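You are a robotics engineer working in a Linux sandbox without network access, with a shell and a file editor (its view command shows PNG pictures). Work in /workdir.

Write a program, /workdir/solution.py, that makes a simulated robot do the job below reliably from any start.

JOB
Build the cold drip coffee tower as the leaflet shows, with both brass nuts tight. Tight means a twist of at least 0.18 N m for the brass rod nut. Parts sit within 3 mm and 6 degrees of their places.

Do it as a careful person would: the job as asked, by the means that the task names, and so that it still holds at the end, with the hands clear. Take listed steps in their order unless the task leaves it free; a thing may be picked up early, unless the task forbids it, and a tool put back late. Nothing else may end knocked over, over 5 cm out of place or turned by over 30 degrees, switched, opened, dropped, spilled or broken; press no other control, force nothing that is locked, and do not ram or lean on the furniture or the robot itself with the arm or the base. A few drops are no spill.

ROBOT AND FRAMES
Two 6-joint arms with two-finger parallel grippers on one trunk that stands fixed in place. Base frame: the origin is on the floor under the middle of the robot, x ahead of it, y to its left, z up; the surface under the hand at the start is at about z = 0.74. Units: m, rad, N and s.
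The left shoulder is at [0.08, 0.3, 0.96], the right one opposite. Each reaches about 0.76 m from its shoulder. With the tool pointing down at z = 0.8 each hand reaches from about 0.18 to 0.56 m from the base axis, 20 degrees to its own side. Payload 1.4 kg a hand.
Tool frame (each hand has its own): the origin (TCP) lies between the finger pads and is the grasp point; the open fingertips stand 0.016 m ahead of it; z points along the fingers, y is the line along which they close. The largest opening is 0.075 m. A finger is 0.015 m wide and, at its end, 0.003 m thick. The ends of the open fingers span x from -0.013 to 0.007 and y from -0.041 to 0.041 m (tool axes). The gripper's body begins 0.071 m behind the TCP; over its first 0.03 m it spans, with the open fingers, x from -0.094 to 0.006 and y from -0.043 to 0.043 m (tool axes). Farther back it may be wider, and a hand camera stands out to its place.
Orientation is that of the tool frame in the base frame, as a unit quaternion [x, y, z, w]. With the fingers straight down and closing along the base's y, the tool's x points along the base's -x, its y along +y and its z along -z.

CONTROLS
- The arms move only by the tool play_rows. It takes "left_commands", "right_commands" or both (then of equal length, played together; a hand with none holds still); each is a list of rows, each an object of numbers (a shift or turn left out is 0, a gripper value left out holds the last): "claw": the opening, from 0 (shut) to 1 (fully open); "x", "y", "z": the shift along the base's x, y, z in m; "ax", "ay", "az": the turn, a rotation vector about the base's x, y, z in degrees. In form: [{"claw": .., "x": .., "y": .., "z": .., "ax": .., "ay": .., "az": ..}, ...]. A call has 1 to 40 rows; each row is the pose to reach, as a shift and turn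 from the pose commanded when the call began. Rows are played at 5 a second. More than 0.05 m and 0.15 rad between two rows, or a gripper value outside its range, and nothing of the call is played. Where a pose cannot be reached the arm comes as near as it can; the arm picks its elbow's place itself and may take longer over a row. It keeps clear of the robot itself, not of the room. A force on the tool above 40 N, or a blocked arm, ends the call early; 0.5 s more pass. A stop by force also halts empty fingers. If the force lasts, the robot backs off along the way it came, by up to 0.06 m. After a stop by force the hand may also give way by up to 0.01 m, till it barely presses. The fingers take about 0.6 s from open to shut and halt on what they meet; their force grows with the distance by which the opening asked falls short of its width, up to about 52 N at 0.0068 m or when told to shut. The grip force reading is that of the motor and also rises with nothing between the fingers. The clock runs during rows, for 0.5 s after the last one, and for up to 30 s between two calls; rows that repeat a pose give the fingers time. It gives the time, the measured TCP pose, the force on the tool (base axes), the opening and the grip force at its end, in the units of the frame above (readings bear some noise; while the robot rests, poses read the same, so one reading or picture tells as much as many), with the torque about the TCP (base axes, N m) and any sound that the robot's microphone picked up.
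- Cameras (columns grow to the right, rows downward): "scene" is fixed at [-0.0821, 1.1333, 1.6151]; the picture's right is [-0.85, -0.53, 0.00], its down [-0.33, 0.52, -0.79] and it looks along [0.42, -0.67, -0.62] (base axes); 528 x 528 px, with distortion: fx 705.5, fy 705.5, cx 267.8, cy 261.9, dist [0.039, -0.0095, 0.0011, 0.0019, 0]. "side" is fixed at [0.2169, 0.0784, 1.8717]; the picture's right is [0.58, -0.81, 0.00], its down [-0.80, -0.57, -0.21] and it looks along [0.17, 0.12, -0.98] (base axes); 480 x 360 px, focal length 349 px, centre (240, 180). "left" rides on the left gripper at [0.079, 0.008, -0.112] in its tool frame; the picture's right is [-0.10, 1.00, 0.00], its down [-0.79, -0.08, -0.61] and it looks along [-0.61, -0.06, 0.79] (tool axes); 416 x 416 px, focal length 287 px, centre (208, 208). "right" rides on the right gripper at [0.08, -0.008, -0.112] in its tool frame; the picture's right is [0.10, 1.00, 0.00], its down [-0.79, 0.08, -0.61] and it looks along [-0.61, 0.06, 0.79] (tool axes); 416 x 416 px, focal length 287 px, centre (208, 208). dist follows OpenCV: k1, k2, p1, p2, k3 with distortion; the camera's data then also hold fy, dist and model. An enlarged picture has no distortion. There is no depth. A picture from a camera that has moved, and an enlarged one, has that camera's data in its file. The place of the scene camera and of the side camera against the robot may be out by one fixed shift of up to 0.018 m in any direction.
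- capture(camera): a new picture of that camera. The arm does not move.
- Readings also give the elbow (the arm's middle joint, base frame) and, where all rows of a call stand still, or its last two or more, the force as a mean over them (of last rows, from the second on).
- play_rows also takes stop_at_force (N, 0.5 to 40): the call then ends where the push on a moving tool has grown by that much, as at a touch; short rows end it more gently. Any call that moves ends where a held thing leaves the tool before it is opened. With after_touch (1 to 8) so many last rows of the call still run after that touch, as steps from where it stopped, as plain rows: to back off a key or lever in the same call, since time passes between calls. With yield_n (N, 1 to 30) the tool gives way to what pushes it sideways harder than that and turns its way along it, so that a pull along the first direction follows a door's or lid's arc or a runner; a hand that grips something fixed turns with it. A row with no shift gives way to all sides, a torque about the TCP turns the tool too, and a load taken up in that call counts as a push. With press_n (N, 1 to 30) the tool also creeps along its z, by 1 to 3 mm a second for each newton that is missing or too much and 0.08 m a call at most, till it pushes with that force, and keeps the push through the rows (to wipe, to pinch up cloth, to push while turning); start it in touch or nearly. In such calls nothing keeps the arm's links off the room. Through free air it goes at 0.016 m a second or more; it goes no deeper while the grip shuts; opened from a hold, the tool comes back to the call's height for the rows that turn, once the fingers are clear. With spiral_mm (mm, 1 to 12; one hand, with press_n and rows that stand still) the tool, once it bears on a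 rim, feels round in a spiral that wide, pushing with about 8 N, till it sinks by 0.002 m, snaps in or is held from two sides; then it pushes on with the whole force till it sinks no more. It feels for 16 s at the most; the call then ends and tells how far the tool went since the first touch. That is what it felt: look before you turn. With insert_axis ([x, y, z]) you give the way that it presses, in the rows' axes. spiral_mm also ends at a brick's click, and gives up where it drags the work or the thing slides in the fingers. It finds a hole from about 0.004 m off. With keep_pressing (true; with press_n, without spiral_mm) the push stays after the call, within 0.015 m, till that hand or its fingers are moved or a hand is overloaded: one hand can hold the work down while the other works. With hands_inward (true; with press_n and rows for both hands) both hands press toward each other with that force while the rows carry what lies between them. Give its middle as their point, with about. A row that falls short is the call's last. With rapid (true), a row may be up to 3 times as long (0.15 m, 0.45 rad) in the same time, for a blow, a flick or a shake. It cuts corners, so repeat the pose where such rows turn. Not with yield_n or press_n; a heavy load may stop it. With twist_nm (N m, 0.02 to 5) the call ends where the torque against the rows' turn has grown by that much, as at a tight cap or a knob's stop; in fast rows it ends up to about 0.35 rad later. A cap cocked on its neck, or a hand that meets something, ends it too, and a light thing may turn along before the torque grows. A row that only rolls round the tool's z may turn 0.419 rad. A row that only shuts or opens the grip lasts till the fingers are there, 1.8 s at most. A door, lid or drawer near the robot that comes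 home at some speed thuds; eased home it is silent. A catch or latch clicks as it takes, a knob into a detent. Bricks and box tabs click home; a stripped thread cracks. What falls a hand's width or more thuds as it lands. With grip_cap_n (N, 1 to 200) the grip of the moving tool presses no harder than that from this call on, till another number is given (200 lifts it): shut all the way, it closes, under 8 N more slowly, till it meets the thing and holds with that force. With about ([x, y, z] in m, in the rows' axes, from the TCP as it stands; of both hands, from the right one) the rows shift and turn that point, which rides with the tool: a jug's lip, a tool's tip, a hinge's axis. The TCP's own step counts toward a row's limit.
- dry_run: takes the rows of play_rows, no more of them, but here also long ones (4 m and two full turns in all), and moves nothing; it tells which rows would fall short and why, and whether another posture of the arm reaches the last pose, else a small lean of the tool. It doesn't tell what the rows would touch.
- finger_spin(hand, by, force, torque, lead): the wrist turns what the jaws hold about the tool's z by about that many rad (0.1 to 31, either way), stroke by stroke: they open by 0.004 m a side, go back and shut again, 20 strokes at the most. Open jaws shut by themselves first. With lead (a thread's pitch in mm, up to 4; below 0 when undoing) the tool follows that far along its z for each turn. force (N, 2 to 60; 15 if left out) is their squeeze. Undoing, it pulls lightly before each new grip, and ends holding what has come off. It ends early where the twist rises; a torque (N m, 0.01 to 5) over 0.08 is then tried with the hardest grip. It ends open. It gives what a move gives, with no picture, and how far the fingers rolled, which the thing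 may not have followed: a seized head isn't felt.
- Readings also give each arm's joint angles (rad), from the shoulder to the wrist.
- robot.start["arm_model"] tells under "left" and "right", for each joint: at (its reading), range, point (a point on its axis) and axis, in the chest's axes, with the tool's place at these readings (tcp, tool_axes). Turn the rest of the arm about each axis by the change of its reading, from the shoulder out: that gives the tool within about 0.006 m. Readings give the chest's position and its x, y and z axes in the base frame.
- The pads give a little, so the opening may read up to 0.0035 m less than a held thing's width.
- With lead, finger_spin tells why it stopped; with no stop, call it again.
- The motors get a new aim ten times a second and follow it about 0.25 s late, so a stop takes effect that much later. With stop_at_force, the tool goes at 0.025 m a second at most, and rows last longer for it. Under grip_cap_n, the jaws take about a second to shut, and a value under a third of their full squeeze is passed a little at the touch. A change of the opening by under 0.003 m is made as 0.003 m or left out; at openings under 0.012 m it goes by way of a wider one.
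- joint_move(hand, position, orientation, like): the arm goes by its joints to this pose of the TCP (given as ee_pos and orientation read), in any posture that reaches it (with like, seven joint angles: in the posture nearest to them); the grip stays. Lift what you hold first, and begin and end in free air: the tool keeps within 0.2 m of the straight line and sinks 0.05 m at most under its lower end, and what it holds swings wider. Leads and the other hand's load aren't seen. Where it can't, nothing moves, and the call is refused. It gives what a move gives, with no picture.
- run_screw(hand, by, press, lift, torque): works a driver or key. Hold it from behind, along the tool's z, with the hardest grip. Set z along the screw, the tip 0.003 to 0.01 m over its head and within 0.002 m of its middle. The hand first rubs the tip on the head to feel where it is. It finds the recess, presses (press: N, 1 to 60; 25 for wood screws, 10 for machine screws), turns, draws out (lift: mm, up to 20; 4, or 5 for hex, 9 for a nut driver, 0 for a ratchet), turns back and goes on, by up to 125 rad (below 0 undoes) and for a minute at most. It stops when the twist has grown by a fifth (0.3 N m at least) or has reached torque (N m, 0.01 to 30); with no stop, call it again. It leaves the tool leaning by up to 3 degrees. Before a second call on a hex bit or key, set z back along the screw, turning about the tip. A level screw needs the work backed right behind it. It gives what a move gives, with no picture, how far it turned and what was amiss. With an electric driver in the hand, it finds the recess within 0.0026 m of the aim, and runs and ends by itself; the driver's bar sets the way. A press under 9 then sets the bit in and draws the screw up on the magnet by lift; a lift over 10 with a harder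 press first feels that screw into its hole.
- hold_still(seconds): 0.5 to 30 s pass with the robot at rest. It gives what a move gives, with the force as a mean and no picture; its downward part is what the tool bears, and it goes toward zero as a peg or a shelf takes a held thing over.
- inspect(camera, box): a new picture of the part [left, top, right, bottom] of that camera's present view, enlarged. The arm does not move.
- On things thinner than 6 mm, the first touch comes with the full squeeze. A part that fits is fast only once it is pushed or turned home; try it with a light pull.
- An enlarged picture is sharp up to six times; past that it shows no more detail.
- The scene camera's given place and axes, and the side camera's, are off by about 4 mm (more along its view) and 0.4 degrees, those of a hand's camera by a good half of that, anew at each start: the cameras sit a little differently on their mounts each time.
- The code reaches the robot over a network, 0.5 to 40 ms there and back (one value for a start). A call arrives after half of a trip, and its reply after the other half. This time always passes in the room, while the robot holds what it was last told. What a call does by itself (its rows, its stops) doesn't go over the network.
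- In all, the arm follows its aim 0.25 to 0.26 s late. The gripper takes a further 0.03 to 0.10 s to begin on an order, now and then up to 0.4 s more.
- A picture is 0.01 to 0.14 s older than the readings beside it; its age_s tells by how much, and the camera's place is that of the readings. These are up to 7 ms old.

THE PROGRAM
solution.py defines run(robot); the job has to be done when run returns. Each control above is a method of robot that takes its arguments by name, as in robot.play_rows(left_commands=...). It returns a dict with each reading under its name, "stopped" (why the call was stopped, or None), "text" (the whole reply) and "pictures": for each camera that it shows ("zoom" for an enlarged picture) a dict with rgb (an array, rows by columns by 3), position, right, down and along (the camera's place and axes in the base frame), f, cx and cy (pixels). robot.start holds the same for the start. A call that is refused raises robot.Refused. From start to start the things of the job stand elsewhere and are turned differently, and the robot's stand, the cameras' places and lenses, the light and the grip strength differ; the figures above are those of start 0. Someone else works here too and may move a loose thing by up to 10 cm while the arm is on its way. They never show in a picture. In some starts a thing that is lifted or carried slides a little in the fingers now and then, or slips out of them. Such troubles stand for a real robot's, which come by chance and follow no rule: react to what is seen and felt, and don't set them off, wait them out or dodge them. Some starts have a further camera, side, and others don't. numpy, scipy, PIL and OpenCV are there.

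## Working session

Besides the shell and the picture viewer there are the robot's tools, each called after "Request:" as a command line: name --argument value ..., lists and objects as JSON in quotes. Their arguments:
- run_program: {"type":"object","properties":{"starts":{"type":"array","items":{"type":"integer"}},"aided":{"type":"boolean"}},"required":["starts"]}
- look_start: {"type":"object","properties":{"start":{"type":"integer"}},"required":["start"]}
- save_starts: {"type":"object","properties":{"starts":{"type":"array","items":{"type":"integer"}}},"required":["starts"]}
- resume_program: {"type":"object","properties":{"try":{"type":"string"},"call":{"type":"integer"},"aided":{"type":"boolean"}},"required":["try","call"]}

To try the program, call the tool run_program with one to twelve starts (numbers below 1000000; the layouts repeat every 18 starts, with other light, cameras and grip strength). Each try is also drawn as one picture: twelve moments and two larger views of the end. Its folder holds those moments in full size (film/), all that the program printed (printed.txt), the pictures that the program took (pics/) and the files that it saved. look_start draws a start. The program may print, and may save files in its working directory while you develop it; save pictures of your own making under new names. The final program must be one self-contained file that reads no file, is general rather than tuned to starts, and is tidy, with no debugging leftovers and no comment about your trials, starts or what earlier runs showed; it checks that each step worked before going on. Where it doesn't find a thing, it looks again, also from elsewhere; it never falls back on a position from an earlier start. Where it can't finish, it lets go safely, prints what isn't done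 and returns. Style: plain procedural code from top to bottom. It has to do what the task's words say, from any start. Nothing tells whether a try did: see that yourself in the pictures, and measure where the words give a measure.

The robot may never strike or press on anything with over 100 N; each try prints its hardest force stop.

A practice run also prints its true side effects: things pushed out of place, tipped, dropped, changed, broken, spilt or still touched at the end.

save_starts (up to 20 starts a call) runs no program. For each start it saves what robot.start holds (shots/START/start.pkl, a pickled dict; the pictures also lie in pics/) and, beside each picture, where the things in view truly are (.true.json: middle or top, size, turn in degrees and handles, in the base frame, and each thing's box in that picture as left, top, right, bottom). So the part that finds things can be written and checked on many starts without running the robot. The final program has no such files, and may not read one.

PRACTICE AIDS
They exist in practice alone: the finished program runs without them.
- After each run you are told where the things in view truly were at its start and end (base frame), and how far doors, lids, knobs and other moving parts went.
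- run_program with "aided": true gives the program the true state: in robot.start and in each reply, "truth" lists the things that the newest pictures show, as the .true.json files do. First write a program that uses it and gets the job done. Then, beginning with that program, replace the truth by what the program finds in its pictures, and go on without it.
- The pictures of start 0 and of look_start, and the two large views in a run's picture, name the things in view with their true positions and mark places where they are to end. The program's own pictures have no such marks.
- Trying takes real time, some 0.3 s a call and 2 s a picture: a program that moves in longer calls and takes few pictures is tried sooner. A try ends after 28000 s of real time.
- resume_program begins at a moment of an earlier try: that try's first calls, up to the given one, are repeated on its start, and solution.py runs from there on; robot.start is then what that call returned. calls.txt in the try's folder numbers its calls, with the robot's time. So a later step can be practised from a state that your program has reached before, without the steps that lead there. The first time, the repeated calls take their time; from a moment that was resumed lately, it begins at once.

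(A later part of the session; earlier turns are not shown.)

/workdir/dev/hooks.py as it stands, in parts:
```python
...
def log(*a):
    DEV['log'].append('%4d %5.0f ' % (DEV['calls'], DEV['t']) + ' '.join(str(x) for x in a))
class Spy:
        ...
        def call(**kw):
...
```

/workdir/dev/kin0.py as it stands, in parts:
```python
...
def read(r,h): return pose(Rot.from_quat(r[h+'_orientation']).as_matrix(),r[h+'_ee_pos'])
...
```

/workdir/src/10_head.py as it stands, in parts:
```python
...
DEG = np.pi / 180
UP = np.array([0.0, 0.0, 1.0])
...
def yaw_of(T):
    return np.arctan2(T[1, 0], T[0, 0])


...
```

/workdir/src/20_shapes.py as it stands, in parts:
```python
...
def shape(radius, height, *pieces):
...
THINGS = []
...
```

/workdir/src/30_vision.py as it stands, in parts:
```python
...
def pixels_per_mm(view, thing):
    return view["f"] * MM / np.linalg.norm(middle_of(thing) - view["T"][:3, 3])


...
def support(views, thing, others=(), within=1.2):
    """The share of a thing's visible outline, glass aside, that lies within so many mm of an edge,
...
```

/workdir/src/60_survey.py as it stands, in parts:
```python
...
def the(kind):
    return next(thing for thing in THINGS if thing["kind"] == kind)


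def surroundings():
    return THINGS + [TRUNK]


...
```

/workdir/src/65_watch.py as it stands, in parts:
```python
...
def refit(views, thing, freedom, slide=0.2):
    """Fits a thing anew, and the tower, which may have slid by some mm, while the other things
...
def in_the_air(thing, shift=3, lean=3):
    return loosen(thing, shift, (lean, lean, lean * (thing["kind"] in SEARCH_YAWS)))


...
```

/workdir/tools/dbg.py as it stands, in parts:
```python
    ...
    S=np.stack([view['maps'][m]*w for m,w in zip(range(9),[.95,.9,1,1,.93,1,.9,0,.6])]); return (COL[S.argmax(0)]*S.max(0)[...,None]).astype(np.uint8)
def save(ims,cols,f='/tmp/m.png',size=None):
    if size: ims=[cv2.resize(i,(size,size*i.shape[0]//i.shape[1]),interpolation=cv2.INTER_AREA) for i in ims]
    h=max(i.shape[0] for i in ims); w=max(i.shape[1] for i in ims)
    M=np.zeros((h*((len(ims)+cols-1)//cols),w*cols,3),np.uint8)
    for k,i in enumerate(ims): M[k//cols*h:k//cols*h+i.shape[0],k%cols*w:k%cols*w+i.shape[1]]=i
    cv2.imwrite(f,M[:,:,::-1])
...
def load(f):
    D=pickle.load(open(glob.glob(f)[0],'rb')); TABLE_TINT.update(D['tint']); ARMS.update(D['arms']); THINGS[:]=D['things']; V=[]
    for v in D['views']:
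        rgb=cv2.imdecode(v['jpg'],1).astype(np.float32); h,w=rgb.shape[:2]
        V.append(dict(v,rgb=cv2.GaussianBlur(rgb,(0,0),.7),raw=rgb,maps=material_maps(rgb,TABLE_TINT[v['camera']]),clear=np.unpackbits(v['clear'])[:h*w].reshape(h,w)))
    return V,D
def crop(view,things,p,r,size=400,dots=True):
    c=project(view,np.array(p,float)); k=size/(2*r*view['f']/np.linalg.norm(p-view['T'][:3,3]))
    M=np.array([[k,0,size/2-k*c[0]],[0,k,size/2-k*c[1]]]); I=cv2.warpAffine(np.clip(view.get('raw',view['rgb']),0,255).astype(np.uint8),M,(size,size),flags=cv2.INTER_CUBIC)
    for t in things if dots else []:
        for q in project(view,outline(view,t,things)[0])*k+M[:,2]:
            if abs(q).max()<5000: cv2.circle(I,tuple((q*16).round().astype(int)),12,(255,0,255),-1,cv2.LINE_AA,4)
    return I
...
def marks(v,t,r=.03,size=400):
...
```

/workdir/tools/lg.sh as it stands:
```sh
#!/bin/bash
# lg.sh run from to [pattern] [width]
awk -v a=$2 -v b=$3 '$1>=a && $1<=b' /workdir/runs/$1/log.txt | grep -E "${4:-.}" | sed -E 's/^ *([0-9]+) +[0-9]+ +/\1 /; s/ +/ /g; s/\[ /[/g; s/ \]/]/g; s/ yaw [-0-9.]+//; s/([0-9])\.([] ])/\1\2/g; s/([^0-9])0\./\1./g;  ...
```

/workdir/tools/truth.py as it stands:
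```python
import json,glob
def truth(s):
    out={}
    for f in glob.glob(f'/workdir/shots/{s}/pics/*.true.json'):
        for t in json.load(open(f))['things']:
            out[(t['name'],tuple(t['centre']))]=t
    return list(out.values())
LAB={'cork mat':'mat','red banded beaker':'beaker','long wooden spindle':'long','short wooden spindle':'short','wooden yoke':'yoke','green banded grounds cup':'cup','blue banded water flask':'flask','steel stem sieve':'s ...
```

```bash
cd /workdir; echo S0; tools/lg.sh 016_start0 0 2000 "STEP|plan |pick F|put F|seated F|search|find_ag|STOP|SOUND" 60 | cut -c1-50 | tr '\n' ';'; echo; tools/lg.sh 016_start0 590 700 . 150; echo S6; tools/lg.sh 016_start6 70 200 . 170
```

```text
S0
76 ==== STEP 0 ('mat', 0, 20, 24, 24) real 288;76 plan mat [546.6 332.7 740] ('left', 'tilt 29', ;118 ==== STEP 1 ('beaker', 0, 29, 29, 29) real 380;118 plan beaker [603.7 -136.9 740] ('right', 'tilt;159 put F;176 plan beaker [337.3 -247 741] ('left', 'tilt 43;181 find_again F;294 ==== STEP 2 ('long', 1, 20, 200, 200) real 755;294 plan long [657.8 540.1 740] ('left', 'tilt 50';343 ==== STEP 3 ('long', -1, 20, 200, 200) real 86;343 plan long [569.2 17.4 740] ('left', 'tilt 43',;388 ==== STEP 4 ('yoke', 0, 108, 200, 200) real 97;388 plan yoke [371.2 -70.8 740] ('left', 'tilt 29';406 pick F;406 plan yoke [371.5 -68.9 740] ('left', 'tilt 29';456 ==== STEP 5 ('cup', 0, 102, 118, 118) real 110;456 plan cup [316.8 284.2 740] ('left', 'tilt 15',;500 ==== STEP 6 ('sieve', 0, 105, 121, 158) real 1;500 plan sieve [248.4 134.1 740] ('left', 'tilt 22;546 seated F;546 ==== STEP 7 ('spreader', 0, 152, 158, 158) rea;546 plan spreader [369.5 -328.4 740] ('right', 'ti;553 pick F;557 find_again T;557 search_for T;557 plan spreader [371.1 -331.6 740] ('right', 'ti;563 pick F;567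 find_again T;567 search_for T;567 plan spreader [371.6 -331 740] ('right', 'tilt;573 pick F;577 find_again T;577 search_for T;577 plan spreader [371.5 -330.9 740] ('right', 'ti;583 pick F;587 find_again T;587 search_for T;587 plan spreader [372.4 -330.3 740] ('right', 'ti;593 pick F;597 find_again T;597 search_for T;597 plan spreader [372.1 -330.9 740] ('right', 'ti;603 pick F;607 find_again T;607 search_for T;607 plan spreader [372.2 -330.9 740] ('right', 'ti;613 pick F;617 find_again T;617 search_for T;617 plan spreader [372.3 -331.1 740] ('right', 'ti;624 pick F;
590 refit spreader 2 [-495.7 91.2 0] lean [0 0] moved [-2.7 2 0 0 0 0] ri .86/.2 [-.4 2.4 -2.2] sc .63/1.0 [0 -.1 .2]
592 refit spreader 0 [-495.7 91.2 0] lean [0 0] moved [0 0 0 0 0 0] ri .00/.0 [-0 0 0]
593 pick F
597 find_again T
597 search_for T
597 plan spreader [372.1 -330.9 740] ('right', 'tilt 43', T) 2.1s
600 refit spreader 2 [-495.5 91.2 0] lean [0 0] moved [-2.4 2.8 0 0 0 0] ri .63/.2 [-.5 1.5 -1.7] sc .64/1.0 [0 -.1 .2]
602 refit spreader 0 [-495.5 91.2 0] lean [0 0] moved [0 0 0 0 0 0] ri .00/.0 [-.1 .2 -2]
603 pick F
607 find_again T
607 search_for T
607 plan spreader [372.2 -330.9 740] ('right', 'tilt 43', T) 2.1s
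610 refit spreader 1 [-495.3 91.3 0] lean [0 0] moved [-2.6 3.1 0 0 0 0] ri .42/.2 [-.5 .3 -.8] sc .63/1.0 [0 -.1 .2]
612 refit spreader 0 [-495.3 91.3 0] lean [0 0] moved [0 0 0 0 0 0] ri .00/.0 [-.1 .3 -1.7]
613 pick F
617 find_again T
617 search_for T
617 plan spreader [372.3 -331.1 740] ('right', 'tilt 43', T) 2.2s
621 refit spreader 1 [-495.3 91.2 0] lean [0 0] moved [-2.6 3.3 0 0 0 0] ri .55/.2 [-.5 .4 -.9] sc .62/1.0 [-0 -.1 .2] si .00/.0 [-0 0 -0]
623 refit spreader 0 [-495.3 91.2 0] lean [0 0] moved [0 0 0 0 0 0] ri .00/.0 [-.1 .3 -1.8]
624 pick F
625 end real 1439
S6
75 stock before [] leaf .56 base .81 yoke .92 yoke .92 long .96 long .97 shor .97 shor .98 mat .93 spre .80 valv .88 flas .59 cup .64 nut .95 nut 1.00 siev .88 lid .80 be
75 stock after []
75 cal left [-11.7 23.6 -6.4 10.1 -19.4 -33.5 -4.3 1.9 -.4 .2 -26.5 -.1 1.2 .5 -1.1 .2 .2 -.3 12.4 3.8 57.3]
75 cal right [-11.8 4 -.9 68.3 -.5 -4.1 4.2 -1.6 1.5 -1.3 -2.7 -.1 1.6 -.2 .8 4 2 0 14.7 -.1 57]
75 base (array([657.4, 142.5]), np.float64(1.9)) (array([448.6, 57.3]), np.float64(89.5)) ['scene', 'side']
75 ==== STEP 0 ('mat', 0, 20, 24, 24) real 301
75 plan mat [279.8 266.9 740] ('right', 'tilt 36', T) 1.3s
79 refit mat 2 [208 170.4 0] lean [0 0] moved [.3 -0 0 0 0 0] ri .65/1.0 [1.9 .1 -1.8] sc .82/1.0 [0 0 0]
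81 refit mat 0 [204.8 170.6 0] lean [0 0] moved [-.2 -3.3 0 0 0 0] ri .55/1.0 [.2 -.4 -1.9]
82 pick F
86 find_again T
86 search_for T
86 plan mat [280.2 267.2 740] ('right', 'tilt 36', T) 2.1s
89 refit mat 1 [208 170.4 0] lean [0 0] moved [-.1 -.2 0 0 0 0] ri .60/1.0 [-.8 1.8 -2.3] sc .82/1.0 [.1 0 0]
91 refit mat 1 [205.4 170.1 0] lean [0 0] moved [.3 -2.7 0 0 0 0] ri .58/1.0 [1.4 -.5 -2.2]
93 poise T 2 [.5 .1 0 .4 -.2 0] h 5.8 el 1.05
97 dip T 4 -2.4 dq [0 12 3 -1 -1 2] lag [6 37 1 4 10 -9]
98 opening (0, 20) .0559 16.2
99 pick T
99 plan_placing F .0
99 line_up F
99 plan_placing F .0
99 line_up F
99 plan_placing F .0
99 line_up F
99 plan_placing F .0
99 line_up F
99 plan_placing F .0
99 line_up F
99 put F
99 plan_placing F .0
99 plan_placing F .0
99 plan_placing F .0
99 plan_placing F .0
99 plan_placing F .0
99 plan_placing F .0
99 plan_placing F .0
99 plan_placing F .0
99 plan_placing F .0
99 plan_placing F .0
99 plan_placing F .0
99 plan_placing F .0
99 plan_placing F .0
99 plan_placing F .0
99 plan_placing F .0
99 plan_placing F .0
99 plan_placing F .0
99 plan_placing F .0
99 plan_placing F .0
99 plan_placing F .0
99 plan_placing F .0
99 plan_placing F .0
99 plan_placing F .0
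99 plan_placing F .0
99 plan_placing F .0
99 plan_placing F .0
99 plan_placing F .0
99 plan_placing F .0
99 plan_placing F .0
99 plan_placing F .0
99 set_down F
101 end real 366
```

```bash
cd /workdir && cat > tools/ov.py <<'EOF'
import sys,glob,cv2,numpy as np
# ov.py cols size run:call[:index] ...
cols,size=int(sys.argv[1]),int(sys.argv[2]); ims=[]
for a in sys.argv[3:]:
    r,c,*k=a.split(':'); I=cv2.imread(glob.glob('/workdir/runs/%s/o%04d_*.jpg'%(r.replace('_','_start'),int(c)))[0])
    n=max(1,I.shape[1]//520)
    for i in ([int(x) for x in k[0]] if k else range(n)):
        J=cv2.resize(I[:,i*520:(i+1)*520],(size,size),interpolation=cv2.INTER_AREA); cv2.putText(J,a,(4,14),0,.5,(0,0,255)); ims.append(J)
while len(ims)%cols: ims.append(ims[0]*0)
cv2.imwrite('/tmp/m.png',np.vstack([np.hstack(ims[i:i+cols]) for i in range(0,len(ims),cols)]))
EOF
python3 tools/ov.py 3 400 016_0:590 016_0:592 016_6:79 016_6:81
```

```text
(no output)
```

View /tmp/m.png

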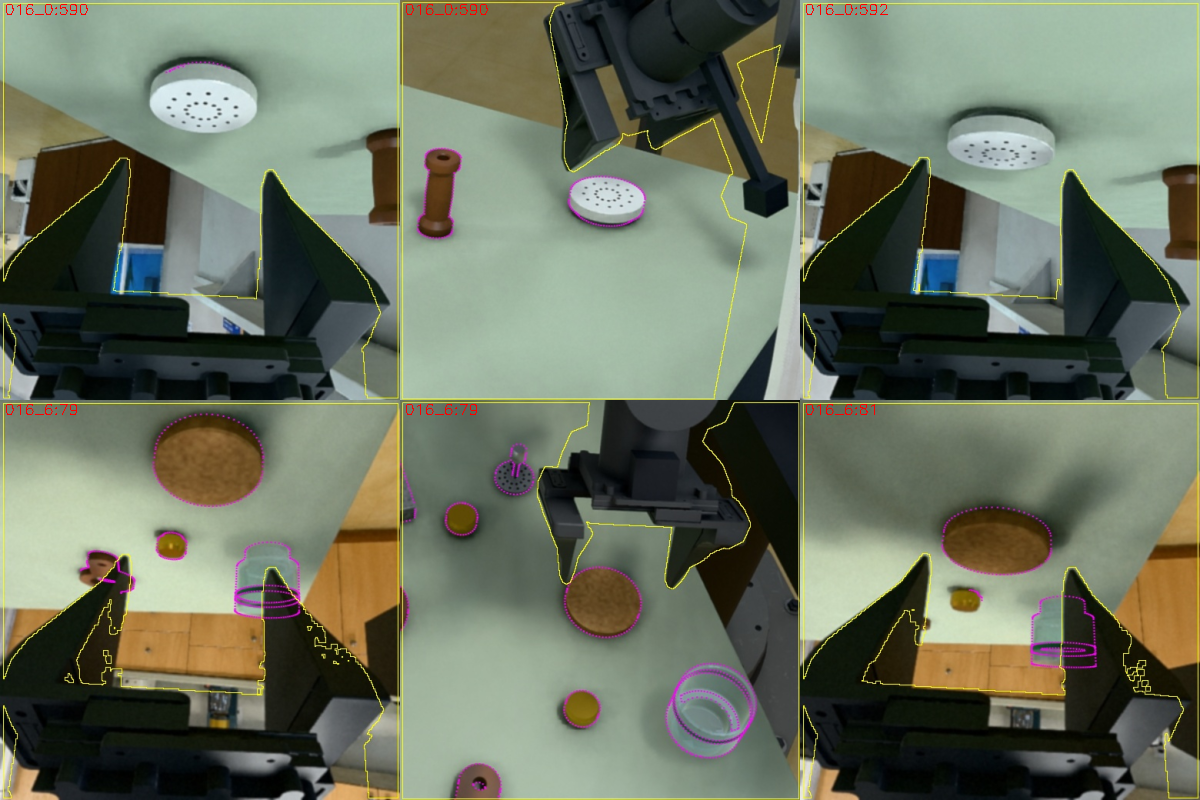

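```bash
cd /workdir && cat > tools/brief.py <<'EOF'
import sys,re
for r in sys.argv[1:]:
    out=[];last=None
    for l in open('/workdir/runs/%s/log.txt'%r.replace('_','_start')):
        w=l.split()
        if len(w)<3: continue
        s=' '.join(w[2:]); x=None
        if 'STEP' in s: x='| %s %s'%(w[0],re.search(r"'(\w+)'",s).group(1))
        elif s.startswith('plan '): m=re.search(r"\('(\w)\w+', 'tilt (-?\d+)', (\w)",s); x=m and m.group(1)+m.group(2)+('' if m.group(3)=='T' else '>tbl') or 'NOPLAN'
        elif s.startswith(('STOPPED','SOUND')): x='!%s@%s'%('left' if 'left the tool' in s else s[6:30],w[0])
        elif s.startswith('bring_obs'): x='o'
        elif len(w)>3 and w[3]=='False' and w[2] not in('dip',): x=w[2][:7]+'@'+w[0]
        elif s.startswith(('search_for','end','Trace','nudge','right_','find_again')): x=s[:16]
        if x and x.split('@')[0]==last and '|' not in x: out[-1]+='+'
        elif x: out.append(x); last=x.split('@')[0]
    print(r,' '.join(out)); print()
EOF
python3 tools/brief.py 016_5 016_8 016_11 016_14; tools/lg.sh 016_start0 118 176 "refit|poise F" 170 | head -12
```

```text
016_5 | 76 mat l29 o | 116 beaker l8 o | 158 long l36 o lower@227++++ put@327 set_dow@340 l36 o lower@376++++ put@475 set_dow@488 l36 o lower@527+++ | 636 long l36 o lower@680++++ put@785 set_dow@798 r50 o lower@834 | 867 yoke l22 find_again True o | 915 cup l22 o | 952 sieve l22 travel@955 pick@955 l22 o lower@998+ seated@1045 | 1045 spreader l36 find_again True o++ lower@1092 | 1154 short l22 o | 1206 short r50 find_again True o | 1250 yoke l15 pick@1262 l15 o | 1304 nut l15 poise@1314 pick@1315 l15 o tighten@1745 end real 6743

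016_8 | 76 mat l36 o | 120 beaker r29 o | 177 long l36 o lower@225++++ put@317 set_dow@331 l36 o lower@365+++ | 472 long r43 o lower@520+ | 574 yoke l29 find_again True pick@581 l29 o | 623 cup l36 o | 661 sieve r36 o | 738 spreader r29 o lower@784+ | 844 short l36 o | 884 short l43 o lower@915 | 949 yoke l43 poise@976 pick@977 l43 o | 1015 nut l22 !left@1027 pick@1027 find_again True search_for True l22 o tighten@1093 end real 2858

016_11 | 75 mat r29 o | 112 beaker r15 o poise@151 line_up@151 poise@175 line_up@175 poise@199 line_up@199 poise@223 line_up@223 poise@247 line_up@247 put@247 set_dow@261 r15 travel@277 line_up@277 o poise@305 line_up@305 poise@329 line_up@329 poise@353 line_up@353 poise@377 line_up@377 put@377 set_dow@392 r8 !D stopped in row 26 (rig@405 travel@405 line_up@405 o++ poise@443 line_up@443 o++ poise@483 line_up@483 poise@508 line_up@508 poise@533 line_up@533 put@533 set_dow@548 r8 o++ poise@598 line_up@598 poise@623 line_up@623 poise@648 line_up@648 poise@673 line_up@673 poise@698 line_up@698 put@698 set_dow@713 r8 travel@726 line_up@726 o poise@754 line_up@754 o poise@784 line_up@784 o++ poise@824 line_up@824 poise@849 line_up@849 put@849 set_dow@864 r8 o poise@903 line_up@903 poise@928 line_up@928 poise@953 line_up@953 poise@978 line_up@978 poise@1003 line_up@1003 put@1003 set_dow@1018 r8 travel@1033 line_up@1033 o poise@1061 line_up@1061 poise@1087 line_up@1087 seated@1127 | 1127 long l43 find_ag@1132 o seated@1181 | 1181 long r36 o seated@1226 | 1226 yoke r29 find_again True o seated@1273 | 1273 cup r15 o seated@1316 | 1316 sieve r22 o seated@1354 | 1354 spreader r22 o !thud@1384 seated@1388 | 1388 short l43 o seated@1438 | 1438 short r43 o seated@1488 | 1488 yoke l43 o seated@1537 | 1537 nut r29 o !thud@1573 seated@1577 tighten@1589 end real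 4267

016_14 | 75 mat r29 o | 116 beaker r36 o seated@173 | 173 long l36 o lower@210++++ put@295 set_dow@310 r57 o lower@350++++ put@416 set_dow@429 r43 find_again True o lower@470++++ put@568 set_dow@582 r43 o lower@619++++ put@696 set_dow@709 r43 o lower@741++ !D stopped in row 3 (righ@789 poise@789 line_up@789 lower@810 put@811 set_dow@824 r43 o lower@855++++ put@949 set_dow@962 r43 o lower@999++++ put@1070 set_dow@1083 r43 o lower@1119++++ put@1209 set_dow@1222 end real 2595

118 refit mat 2 [-0 .5 20.6] lean [.4 -.4] moved [-.5 0 .6 -.4 .4 0] le 1.00/.6 [.6 -.5 -.9] ri .95/.5 [1 -.9 -1.2] sc .93/.5 [.1 .1 -.1]
123 refit beaker 2 [-307.6 -144.6 0] lean [0 0] moved [.1 -.8 0 0 0 0] ri .84/1.0 [1 1.1 .4] sc .79/.9 [0 0 -0] si .00/.0 [0 0 0]
125 refit beaker 1 [-308.6 -142.8 0] lean [0 0] moved [-1.7 -1 0 0 0 0] ri .82/1.0 [.1 .2 -.8]
143 refit beaker 2 [-4.5 2.6 46.4] lean [1.2 -.1] moved [-.1 2.5 .6 -.4 -.7 -0] le .59/.5 [.3 -.7 -1.1] ri .53/.4 [1.5 3.2 -.3] sc .51/.3 [0 0 -0]
147 refit beaker 0 [-2 -3.5 42.2] lean [8.4 6.4] moved [1.8 -3.4 6.7 -8.9 -6.5 -0] le .32/.5 [.2 -.5 -.9] ri .22/.1 [-2.9 1.1 1] sc .29/.3 [0 .1 -.1]
151 refit beaker 1 [-1.3 -1.5 42.2] lean [7.2 1.5] moved [0 -2.8 6.6 -7.6 -1.6 -0] le .27/.2 [.2 1.5 -.2] ri .00/.1 [-2.7 1 .9] sc 1.00/.1 [-0 .1 -.1]
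155 refit beaker 0 [-.3 -.8 41.8] lean [4.2 .4] moved [-.6 .9 -.4 2.9 1.1 0] le .03/.3 [.3 -.2 .5] ri .00/.1 [-2.7 1.1 .9] sc .00/.0 [-0 .2 -.2]
163 refit beaker 2 [-414.7 130.4 22.2] lean [-4.5 -7.3] moved [-.5 -.5 -9.1 5.3 6.1 -0] le .56/.6 [-.3 -.2 -.9] ri .44/.8 [.4 -1.3 -1.8] si .53/.4 [.2 .4 -.1]
168 refit beaker 2 [-414.8 117 22.1] lean [.1 1.9] moved [-.5 -.5 -.4 -0 0 -0] le .50/.6 [-.4 -.2 -.9] ri .42/.8 [.6 -1.8 -2.1] si .56/.4 [.2 .4 -.1]
```

```bash
cd /workdir && tools/lg.sh 016_start14 195 300 "refit|dip|lower" 135 | sed -E 's/ moved \[[^]]*\]//' | tail -22;  tools/lg.sh 016_start5 215 270 "refit|dip" 135 | sed -E 's/ moved \[[^]]*\]//' | grep -B1 dip
```

```text
208 refit long 2 [70.5 -.1 206.2] lean [.4 .7] le .99/.8 [.1 -.2 1.1] ri .84/.8 [.4 0 -.8] sc .93/.8 [.4 .1 -.3]
210 dip F 2 8.0 dq [0 13 -3 2 -2 0] lag [3 47 6 0 14 -8]
210 lower F 2 [.5 1 181 .1 -.2 .2] F [-3.1, 2.1, 3.9]
216 refit long 2 [72.7 -1.3 219.2] lean [-.3 -0] le .98/.8 [.2 -1.1 .9] ri .98/.8 [.5 -.2 -.7] sc 1.00/.7 [.4
226 refit long 2 [71.8 .1 204.8] lean [-.5 .6] le .99/.8 [.6 .5 1.2] ri .99/.8 [.6 -.5 -.8] sc .90/.8 [.4 .1 
233 refit long 2 [68.8 .4 205.4] lean [.2 .7] le .95/.8 [-.1 0 1.3] ri .97/.8 [.4 -.2 -.9] sc .87/.8 [.4 .
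242 refit long 2 [70.5 -.4 205.3] lean [-.1 .8] le .99/.8 [.7 .9 1] ri .99/.8 [.4 -.2 -.8] sc .90/.8 [.4 .1 -.3
244 dip F 2 7.5 dq [2 13 -5 3 -2 0] lag [-1 46 8 0 -9 -8]
244 lower F 2 [1.3 2 180.5 .5 -.3 .1] F [-6.7, 4.1, 1.5]
250 refit long 2 [69.3 .4 219.4] lean [.4 -.3] le .96/.8 [.2 -1.1 .7] ri .98/.8 [.5 -.6 -.6] sc 1.00/.7 [
256 refit long 2 [71.8 -0 205.9] lean [-.1 .2] le .97/.8 [-.3 -.9 1.2] ri .94/.8 [.8 -.8 -.7] sc .91/.8 [.4 
258 dip F 2 7.9 dq [1 12 -2 3 1 0] lag [5 48 10 0 6 1]
258 lower F 2 [-.6 .8 180.9 .4 .4 -.4] F [-4.6, .4, 3.8]
264 refit long 2 [69.9 1.3 219.6] lean [0 -.1] le .98/.8 [1.1 .1 1.6] ri .99/.8 [.7 -.5 -.7] sc .99/.7 [.
275 refit long 2 [68.3 -.7 204.6] lean [.7 .6] le .98/.8 [.5 .2 .6] ri 1.00/.8 [.7 -.5 -.7] sc .88/.8 [.4 .1
277 dip F 2 7.7 dq [0 9 -2 2 0 0] lag [-4 47 5 5 -9 -7]
277 lower F 2 [-.5 -.5 180.7 -.4 -.1 -0] F [-2.8, 2.3, 3.8]
283 refit long 2 [71.5 -.3 218.2] lean [-.1 .3] le .98/.8 [.7 -0 .7] ri .84/.8 [.7 -.2 -.9] sc 1.00/.7 [.4 
292 refit long 2 [70.1 1.7 206.3] lean [-.6 .3] le .97/.8 [.4 -.6 1.4] ri .94/.8 [.9 -.7 -.7] sc .93/.8 [.4
294 dip F 2 8.1 dq [-2 15 -6 4 -2 0] lag [1 47 9 -1 13 8]
294 lower F 2 [-.5 -.6 181.1 1.1 .3 -0] F [-5.2, 4.9, 2.9]
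300 refit long 2 [356.8 132 25] lean [-.1 -1.5] le .90/.8 [-2.7 .6 -2] ri 1.00/.7 [-.3 -.6 -.9] sc .89/.8
220 refit long 2 [71.2 .2 206.7] lean [-.1 1.1] le 1.00/.9 [.1 -.4 -.2] ri .91/.8 [.1 -.3 -.2] sc .98/.6 [0 
221 dip T 1 2.3 dq [3 33 4 -4 1 -2] lag [1 15 2 8 -4 -6]
--
251 refit long 2 [69.6 -1 208.1] lean [-.2 1.4] le 1.00/.8 [.2 .7 -0] ri .90/.8 [.1 -.1 -.3] sc .98/.6 [.1
253 dip T 2 .1 dq [5 43 5 -4 3 0] lag [-4 19 0 13 -10 7]
260 dip F 1 10.6 dq [-2 2 0 -1 -2 0] lag [6 46 18 -19 16 9]
```

```bash
cd /workdir && for r in 5 8; do tools/lg.sh 016_start$r 0 1000 "lower F" 60 | cut -d F -f 1,2 | tr '\n' ';'; echo; done; cat > /tmp/a.py <<'EOF'
exec(open('/workdir/tools/dbg.py').read())
ims=[]
V,D=load('runs/016_start14/v0208_long.pkl'); t=D['thing']; refit(V,t,in_the_air(t)); b=the('base')
ims+=[crop(v,THINGS,t['T'][:3,3]-UP*.02,.04,330) for v in V]
V,D=load('runs/016_start14/v*_survey.pkl'); b=the('base'); print(b['T'][:2,3],yaw_of(b['T'])/DEG,support(V,b,surroundings()))
W=sorted([v for v in V if support([v],b,surroundings())[1]>.6],key=lambda v:-pixels_per_mm(v,b))[:3]
ims+=[marks(v,b,.13,450) for v in W]
save(ims,3)
M=pickle.load(open('runs/016_start5/moves.pkl','rb')); I=lambda x:(x*1e3).round().astype(int)
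for m in M:
    if 221<m['call']<229 or 253<m['call']<261: print(m['call'],len(m['path']),'want',I(m['path'][-1]-m['q0']),'short',I(m['path'][-1]-m['q1']),'drag',I(m['drag'][:,1:4]).tolist())
EOF
python3 /tmp/a.py
```

```text
227 lower F 7 [2.1 .6 12.1 .2 -.4 -.1] ;260 lower F 9 [1 1.4 10.6 .3 -.2 .2] ;278 lower F 8 [1.2 -1.2 10.4 -.2 -.1 -.1] ;305 lower F 9 [-.4 -.3 10.9 .1 .5 -.1] ;326 lower F 9 [2.5 .2 9.5 -.1 -.3 -.1] ;376 lower F 9 [1.3 -.2 9.3 -.2 -.6 0] ;400 lower F 9 [1.1 -.5 8.5 -.3 -.5 -.1] ;429 lower F 9 [.8 -2.5 8.1 -.3 -.3 -.3] ;450 lower F 9 [.4 2 7.2 .1 -.3 .2] ;474 lower F 10 [2.7 -.2 6 -.1 -.7 -.1] ;527 lower F 9 [1.7 -.4 10.1 .1 -.8 -.1] ;554 lower F 9 [.6 -.4 7.5 -.2 -.3 .1] ;581 lower F 10 [.6 -1.4 6.1 -.3 -.1 -.3] ;606 lower F 8 [-2 .9 5 .3 1 .1] ;680 lower F 8 [1.3 -1 15.1 -.1 0 0] ;704 lower F 8 [.6 -2.3 14.3 -.3 -.1 -.3] ;724 lower F 8 [1.5 -3.3 13.5 -.7 -.3 -.3] ;761 lower F 8 [-.3 -.4 12.7 -.1 -.1 -0] ;784 lower F 9 [2.8 -2.5 11.1 -.6 -.8 -.1] ;834 lower F 3 [-.1 .1 179.6 .1 0 -0] ;998 lower F 5 [-2.3 -.1 2.7 .6 2.2 -.2] ;
225 lower F 9 [.5 1.3 10.2 .1 -.1 .2] ;252 lower F 9 [1.2 -.4 10.4 -.1 -.1 .1] ;276 lower F 10 [3.2 -3 7.2 -.5 -.7 .1] ;291 lower F 2 [-.5 -1.8 180.5 .3 0 -.2] ;316 lower F 10 [1.6 -.8 5.7 -.2 -.3 .1] ;365 lower F 9 [-.9 .2 7.1 .2 .3 -.1] ;388 lower F 9 [-.7 -.3 5.4 -.1 -0 .1] ;423 lower F 12 [.5 -1 4.3 -.3 -.1 -.2] ;445 lower F 2 [-.5 -.3 179.5 .1 .3 0] ;520 lower F 12 [-.2 -.2 4.5 .1 -.2 0] ;543 lower F 12 [-.5 -.2 3 -0 .1 0] ;784 lower F 4 [-.3 -.3 4.4 -.2 .2 -.1] ;816 lower F 4 [1.4 -.4 5.5 .2 -.1 -0] ;915 lower F 3 [-.1 -2.7 53.6 -.9 -.6 -.2] ;
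[ 0.46 -0.04] 89.14038812550055 (np.float64(0.7999435781140466), np.float64(10.175485543281317))
222 6 want [  -6  -20  141 -136   -2   -2] short [ 1  5 -4 -3  4  3] drag [[25, 21, 21], [-26, -24, -27]]
223 6 want [   1   14  109 -125    4    3] short [  2 -10   3  -6   4   0] drag [[25, 21, 21], [-26, -24, -27]]
224 6 want [   1   17  113 -143    4   -1] short [ -2 -10   7  -9   0  -3] drag [[25, 21, 21], [-26, -24, -27]]
225 6 want [  -2   35  101 -148    0   -3] short [ 2 -8 -1  3  4  6] drag [[25, 21, 21], [-26, -24, -27]]
226 6 want [   1   59   82 -146    4    6] short [ -4 -10   6  -4  -3   0] drag [[25, 21, 21], [-26, -24, -27]]
227 2 want [ -4  23  35 -66  -3   0] short [  1  17  14 -24   2  -3] drag [[25, 21, 21], [-26, -24, -27]]
228 19 want [   1 -148 -624  771    0    1] short [ -1 -10   1   3   0  -4] drag [[25, 21, 21], [-26, -24, -27]]
254 6 want [   0  -27  150 -142    3    0] short [ 0  2  2 -3  5 -2] drag [[25, 21, 24], [-26, -23, -29]]
255 6 want [   0   12  110 -121    5   -2] short [  3 -12   4  -3   7  -1] drag [[25, 21, 24], [-26, -23, -29]]
256 6 want [   2   16  113 -141    6   -1] short [ -7 -13   1   2  -1   3] drag [[25, 21, 24], [-26, -23, -29]]
257 6 want [  -7   36  100 -147   -1    3] short [-1 -6  1  0 -3 -7] drag [[25, 21, 24], [-26, -23, -29]]
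258 6 want [  -1   62   80 -147   -3   -7] short [ 3 -4 -2  6  7  3] drag [[25, 21, 24], [-26, -23, -29]]
259 2 want [  3  25  22 -47   7   3] short [ -2  15  12 -24   4   1] drag [[25, 21, 24], [-26, -23, -29]]
```

View /tmp/m.png

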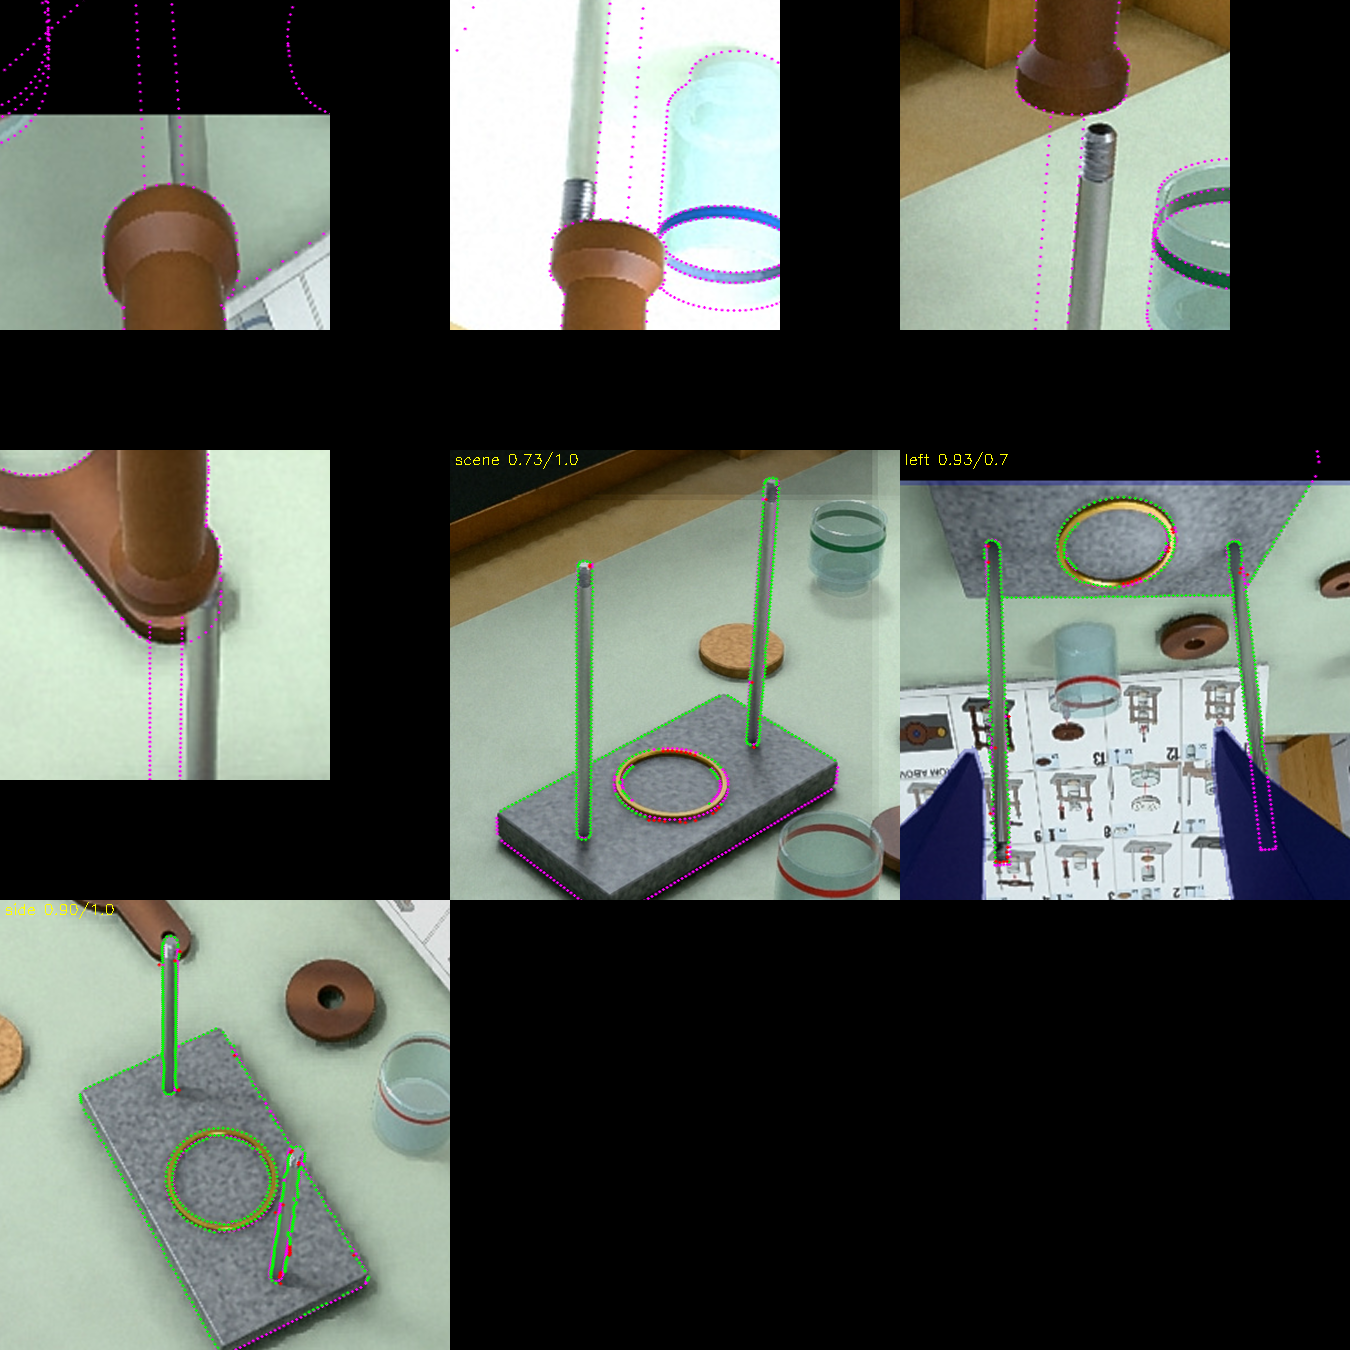

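```bash
cd /workdir && tools/lg.sh 016_start11 108 178 "refit|poise|TRUTH" 150 | sed -E 's/ moved \[[^]]*\]//'; tools/lg.sh 016_start14 114 174 "refit|poise|TRUTH|lower" 130 | sed -E 's/ moved \[[^]]*\]//'; ls runs/016_start11/o01[2-5]*; python3 tools/ov.py 4 390 016_11:155
```

```text
112 refit mat 2 [.4 -.4 20.4] lean [.5 -.6] le .95/.6 [.9 -1.5 -2] ri .96/.6 [1.5 1.5 -1] sc 1.00/.2 [.1 -.1 .1]
112 TRUTH cork mat [.453, -.088, .764] [.76, .769] 0 -34.0
118 refit beaker 2 [-377.7 177.7 0] lean [0 0] ri .75/.9 [.7 .2 -1.9] sc .78/.8 [-0 0 0] si .79/.4 [-.1 .1 -0]
120 refit beaker 1 [-377.9 177.7 0] lean [0 0] ri .83/.8 [.5 -.3 -2]
122 poise T 2 [.7 -.3 0 .2 -.4 .1] h 5.2 el 2.43
131 refit beaker 2 [5.6 -72.8 90.7] lean [-3.1 10.8] le .00/.0 [.6 .5 -2.7] ri .75/.7 [2.2 -.4 1.7] sc .91/.2 [.1 -0 -0]
151 poise F 20 [49.8 -5.5 0 .1 -7.1 -2.8] h 63.1 el 1.51
155 refit beaker 2 [1.7 -66.1 92.4] lean [-2.6 14.5] le .00/.0 [.7 .6 -2.3] ri .81/.6 [1.6 -.5 3.3] sc .88/.2 [.2 -.1 0]
175 poise F 20 [48.5 -9.3 0 -.7 -7.2 -2.9] h 61.9 el 1.46
116 refit mat 2 [1 -.1 20.4] lean [.2 -.1] le .98/.6 [-.1 .8 -1.7] ri .94/.6 [.6 1.9 -1.2] sc .83/.4 [-
116 TRUTH cork mat [.455, -.039, .764] [.76, .769] 0 95.0
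122 refit beaker 2 [-10.4 -134 0] lean [0 0] ri .83/1.0 [2 .1 -.7] sc .73/.8 [-.1 -.1 .1] si .52/.2 [-.2 .1
124 refit beaker 1 [-10.7 -135.4 0] lean [0 0] ri .81/1.0 [2.9 -0 -1]
125 poise T 1 [.4 .1 0 .1 -.1 -.1] h 7.4 el 1.17
137 refit beaker 2 [9.6 -25.8 76.1] lean [-3.2 5.4] le .42/.4 [-1.3 .4 -.9] ri .71/.8 [-0 .4 1.2] sc .
147 poise T 10 [.2 .4 0 .4 -.2 0] h 4.7 el 1.81
151 refit beaker 2 [2.3 -0 32.7] lean [-2 .1] le .71/.5 [-.8 -3 -1.1] ri .62/.8 [2.6 1.6 -1.2] sc .8
159 poise T 8 [-.2 -.1 0 .5 -.1 .1] h 5.1 el 1.80
163 refit beaker 2 [.5 -1 34.1] lean [-.3 .4] le .67/.5 [-1.3 -2.1 -1.1] ri .61/.8 [.1 .9 -.3] sc .80/
166 lower T 3 [-.7 -.3 .9 -0 0 .1] F [-4.4, -2.9, 3.9]
173 refit beaker 2 [-2.6 -1.2 29.9] lean [-.1 -.2] le .64/1.0 [-1.5 -.7 -1.2] ri .79/1.0 [-0 1.2 -.7] 
173 TRUTH red banded beaker [.455, -.038, .801] [.769, .834] 0 170.0
runs/016_start11/o0120_beaker.jpg
runs/016_start11/o0131_beaker.jpg
runs/016_start11/o0155_beaker.jpg
```

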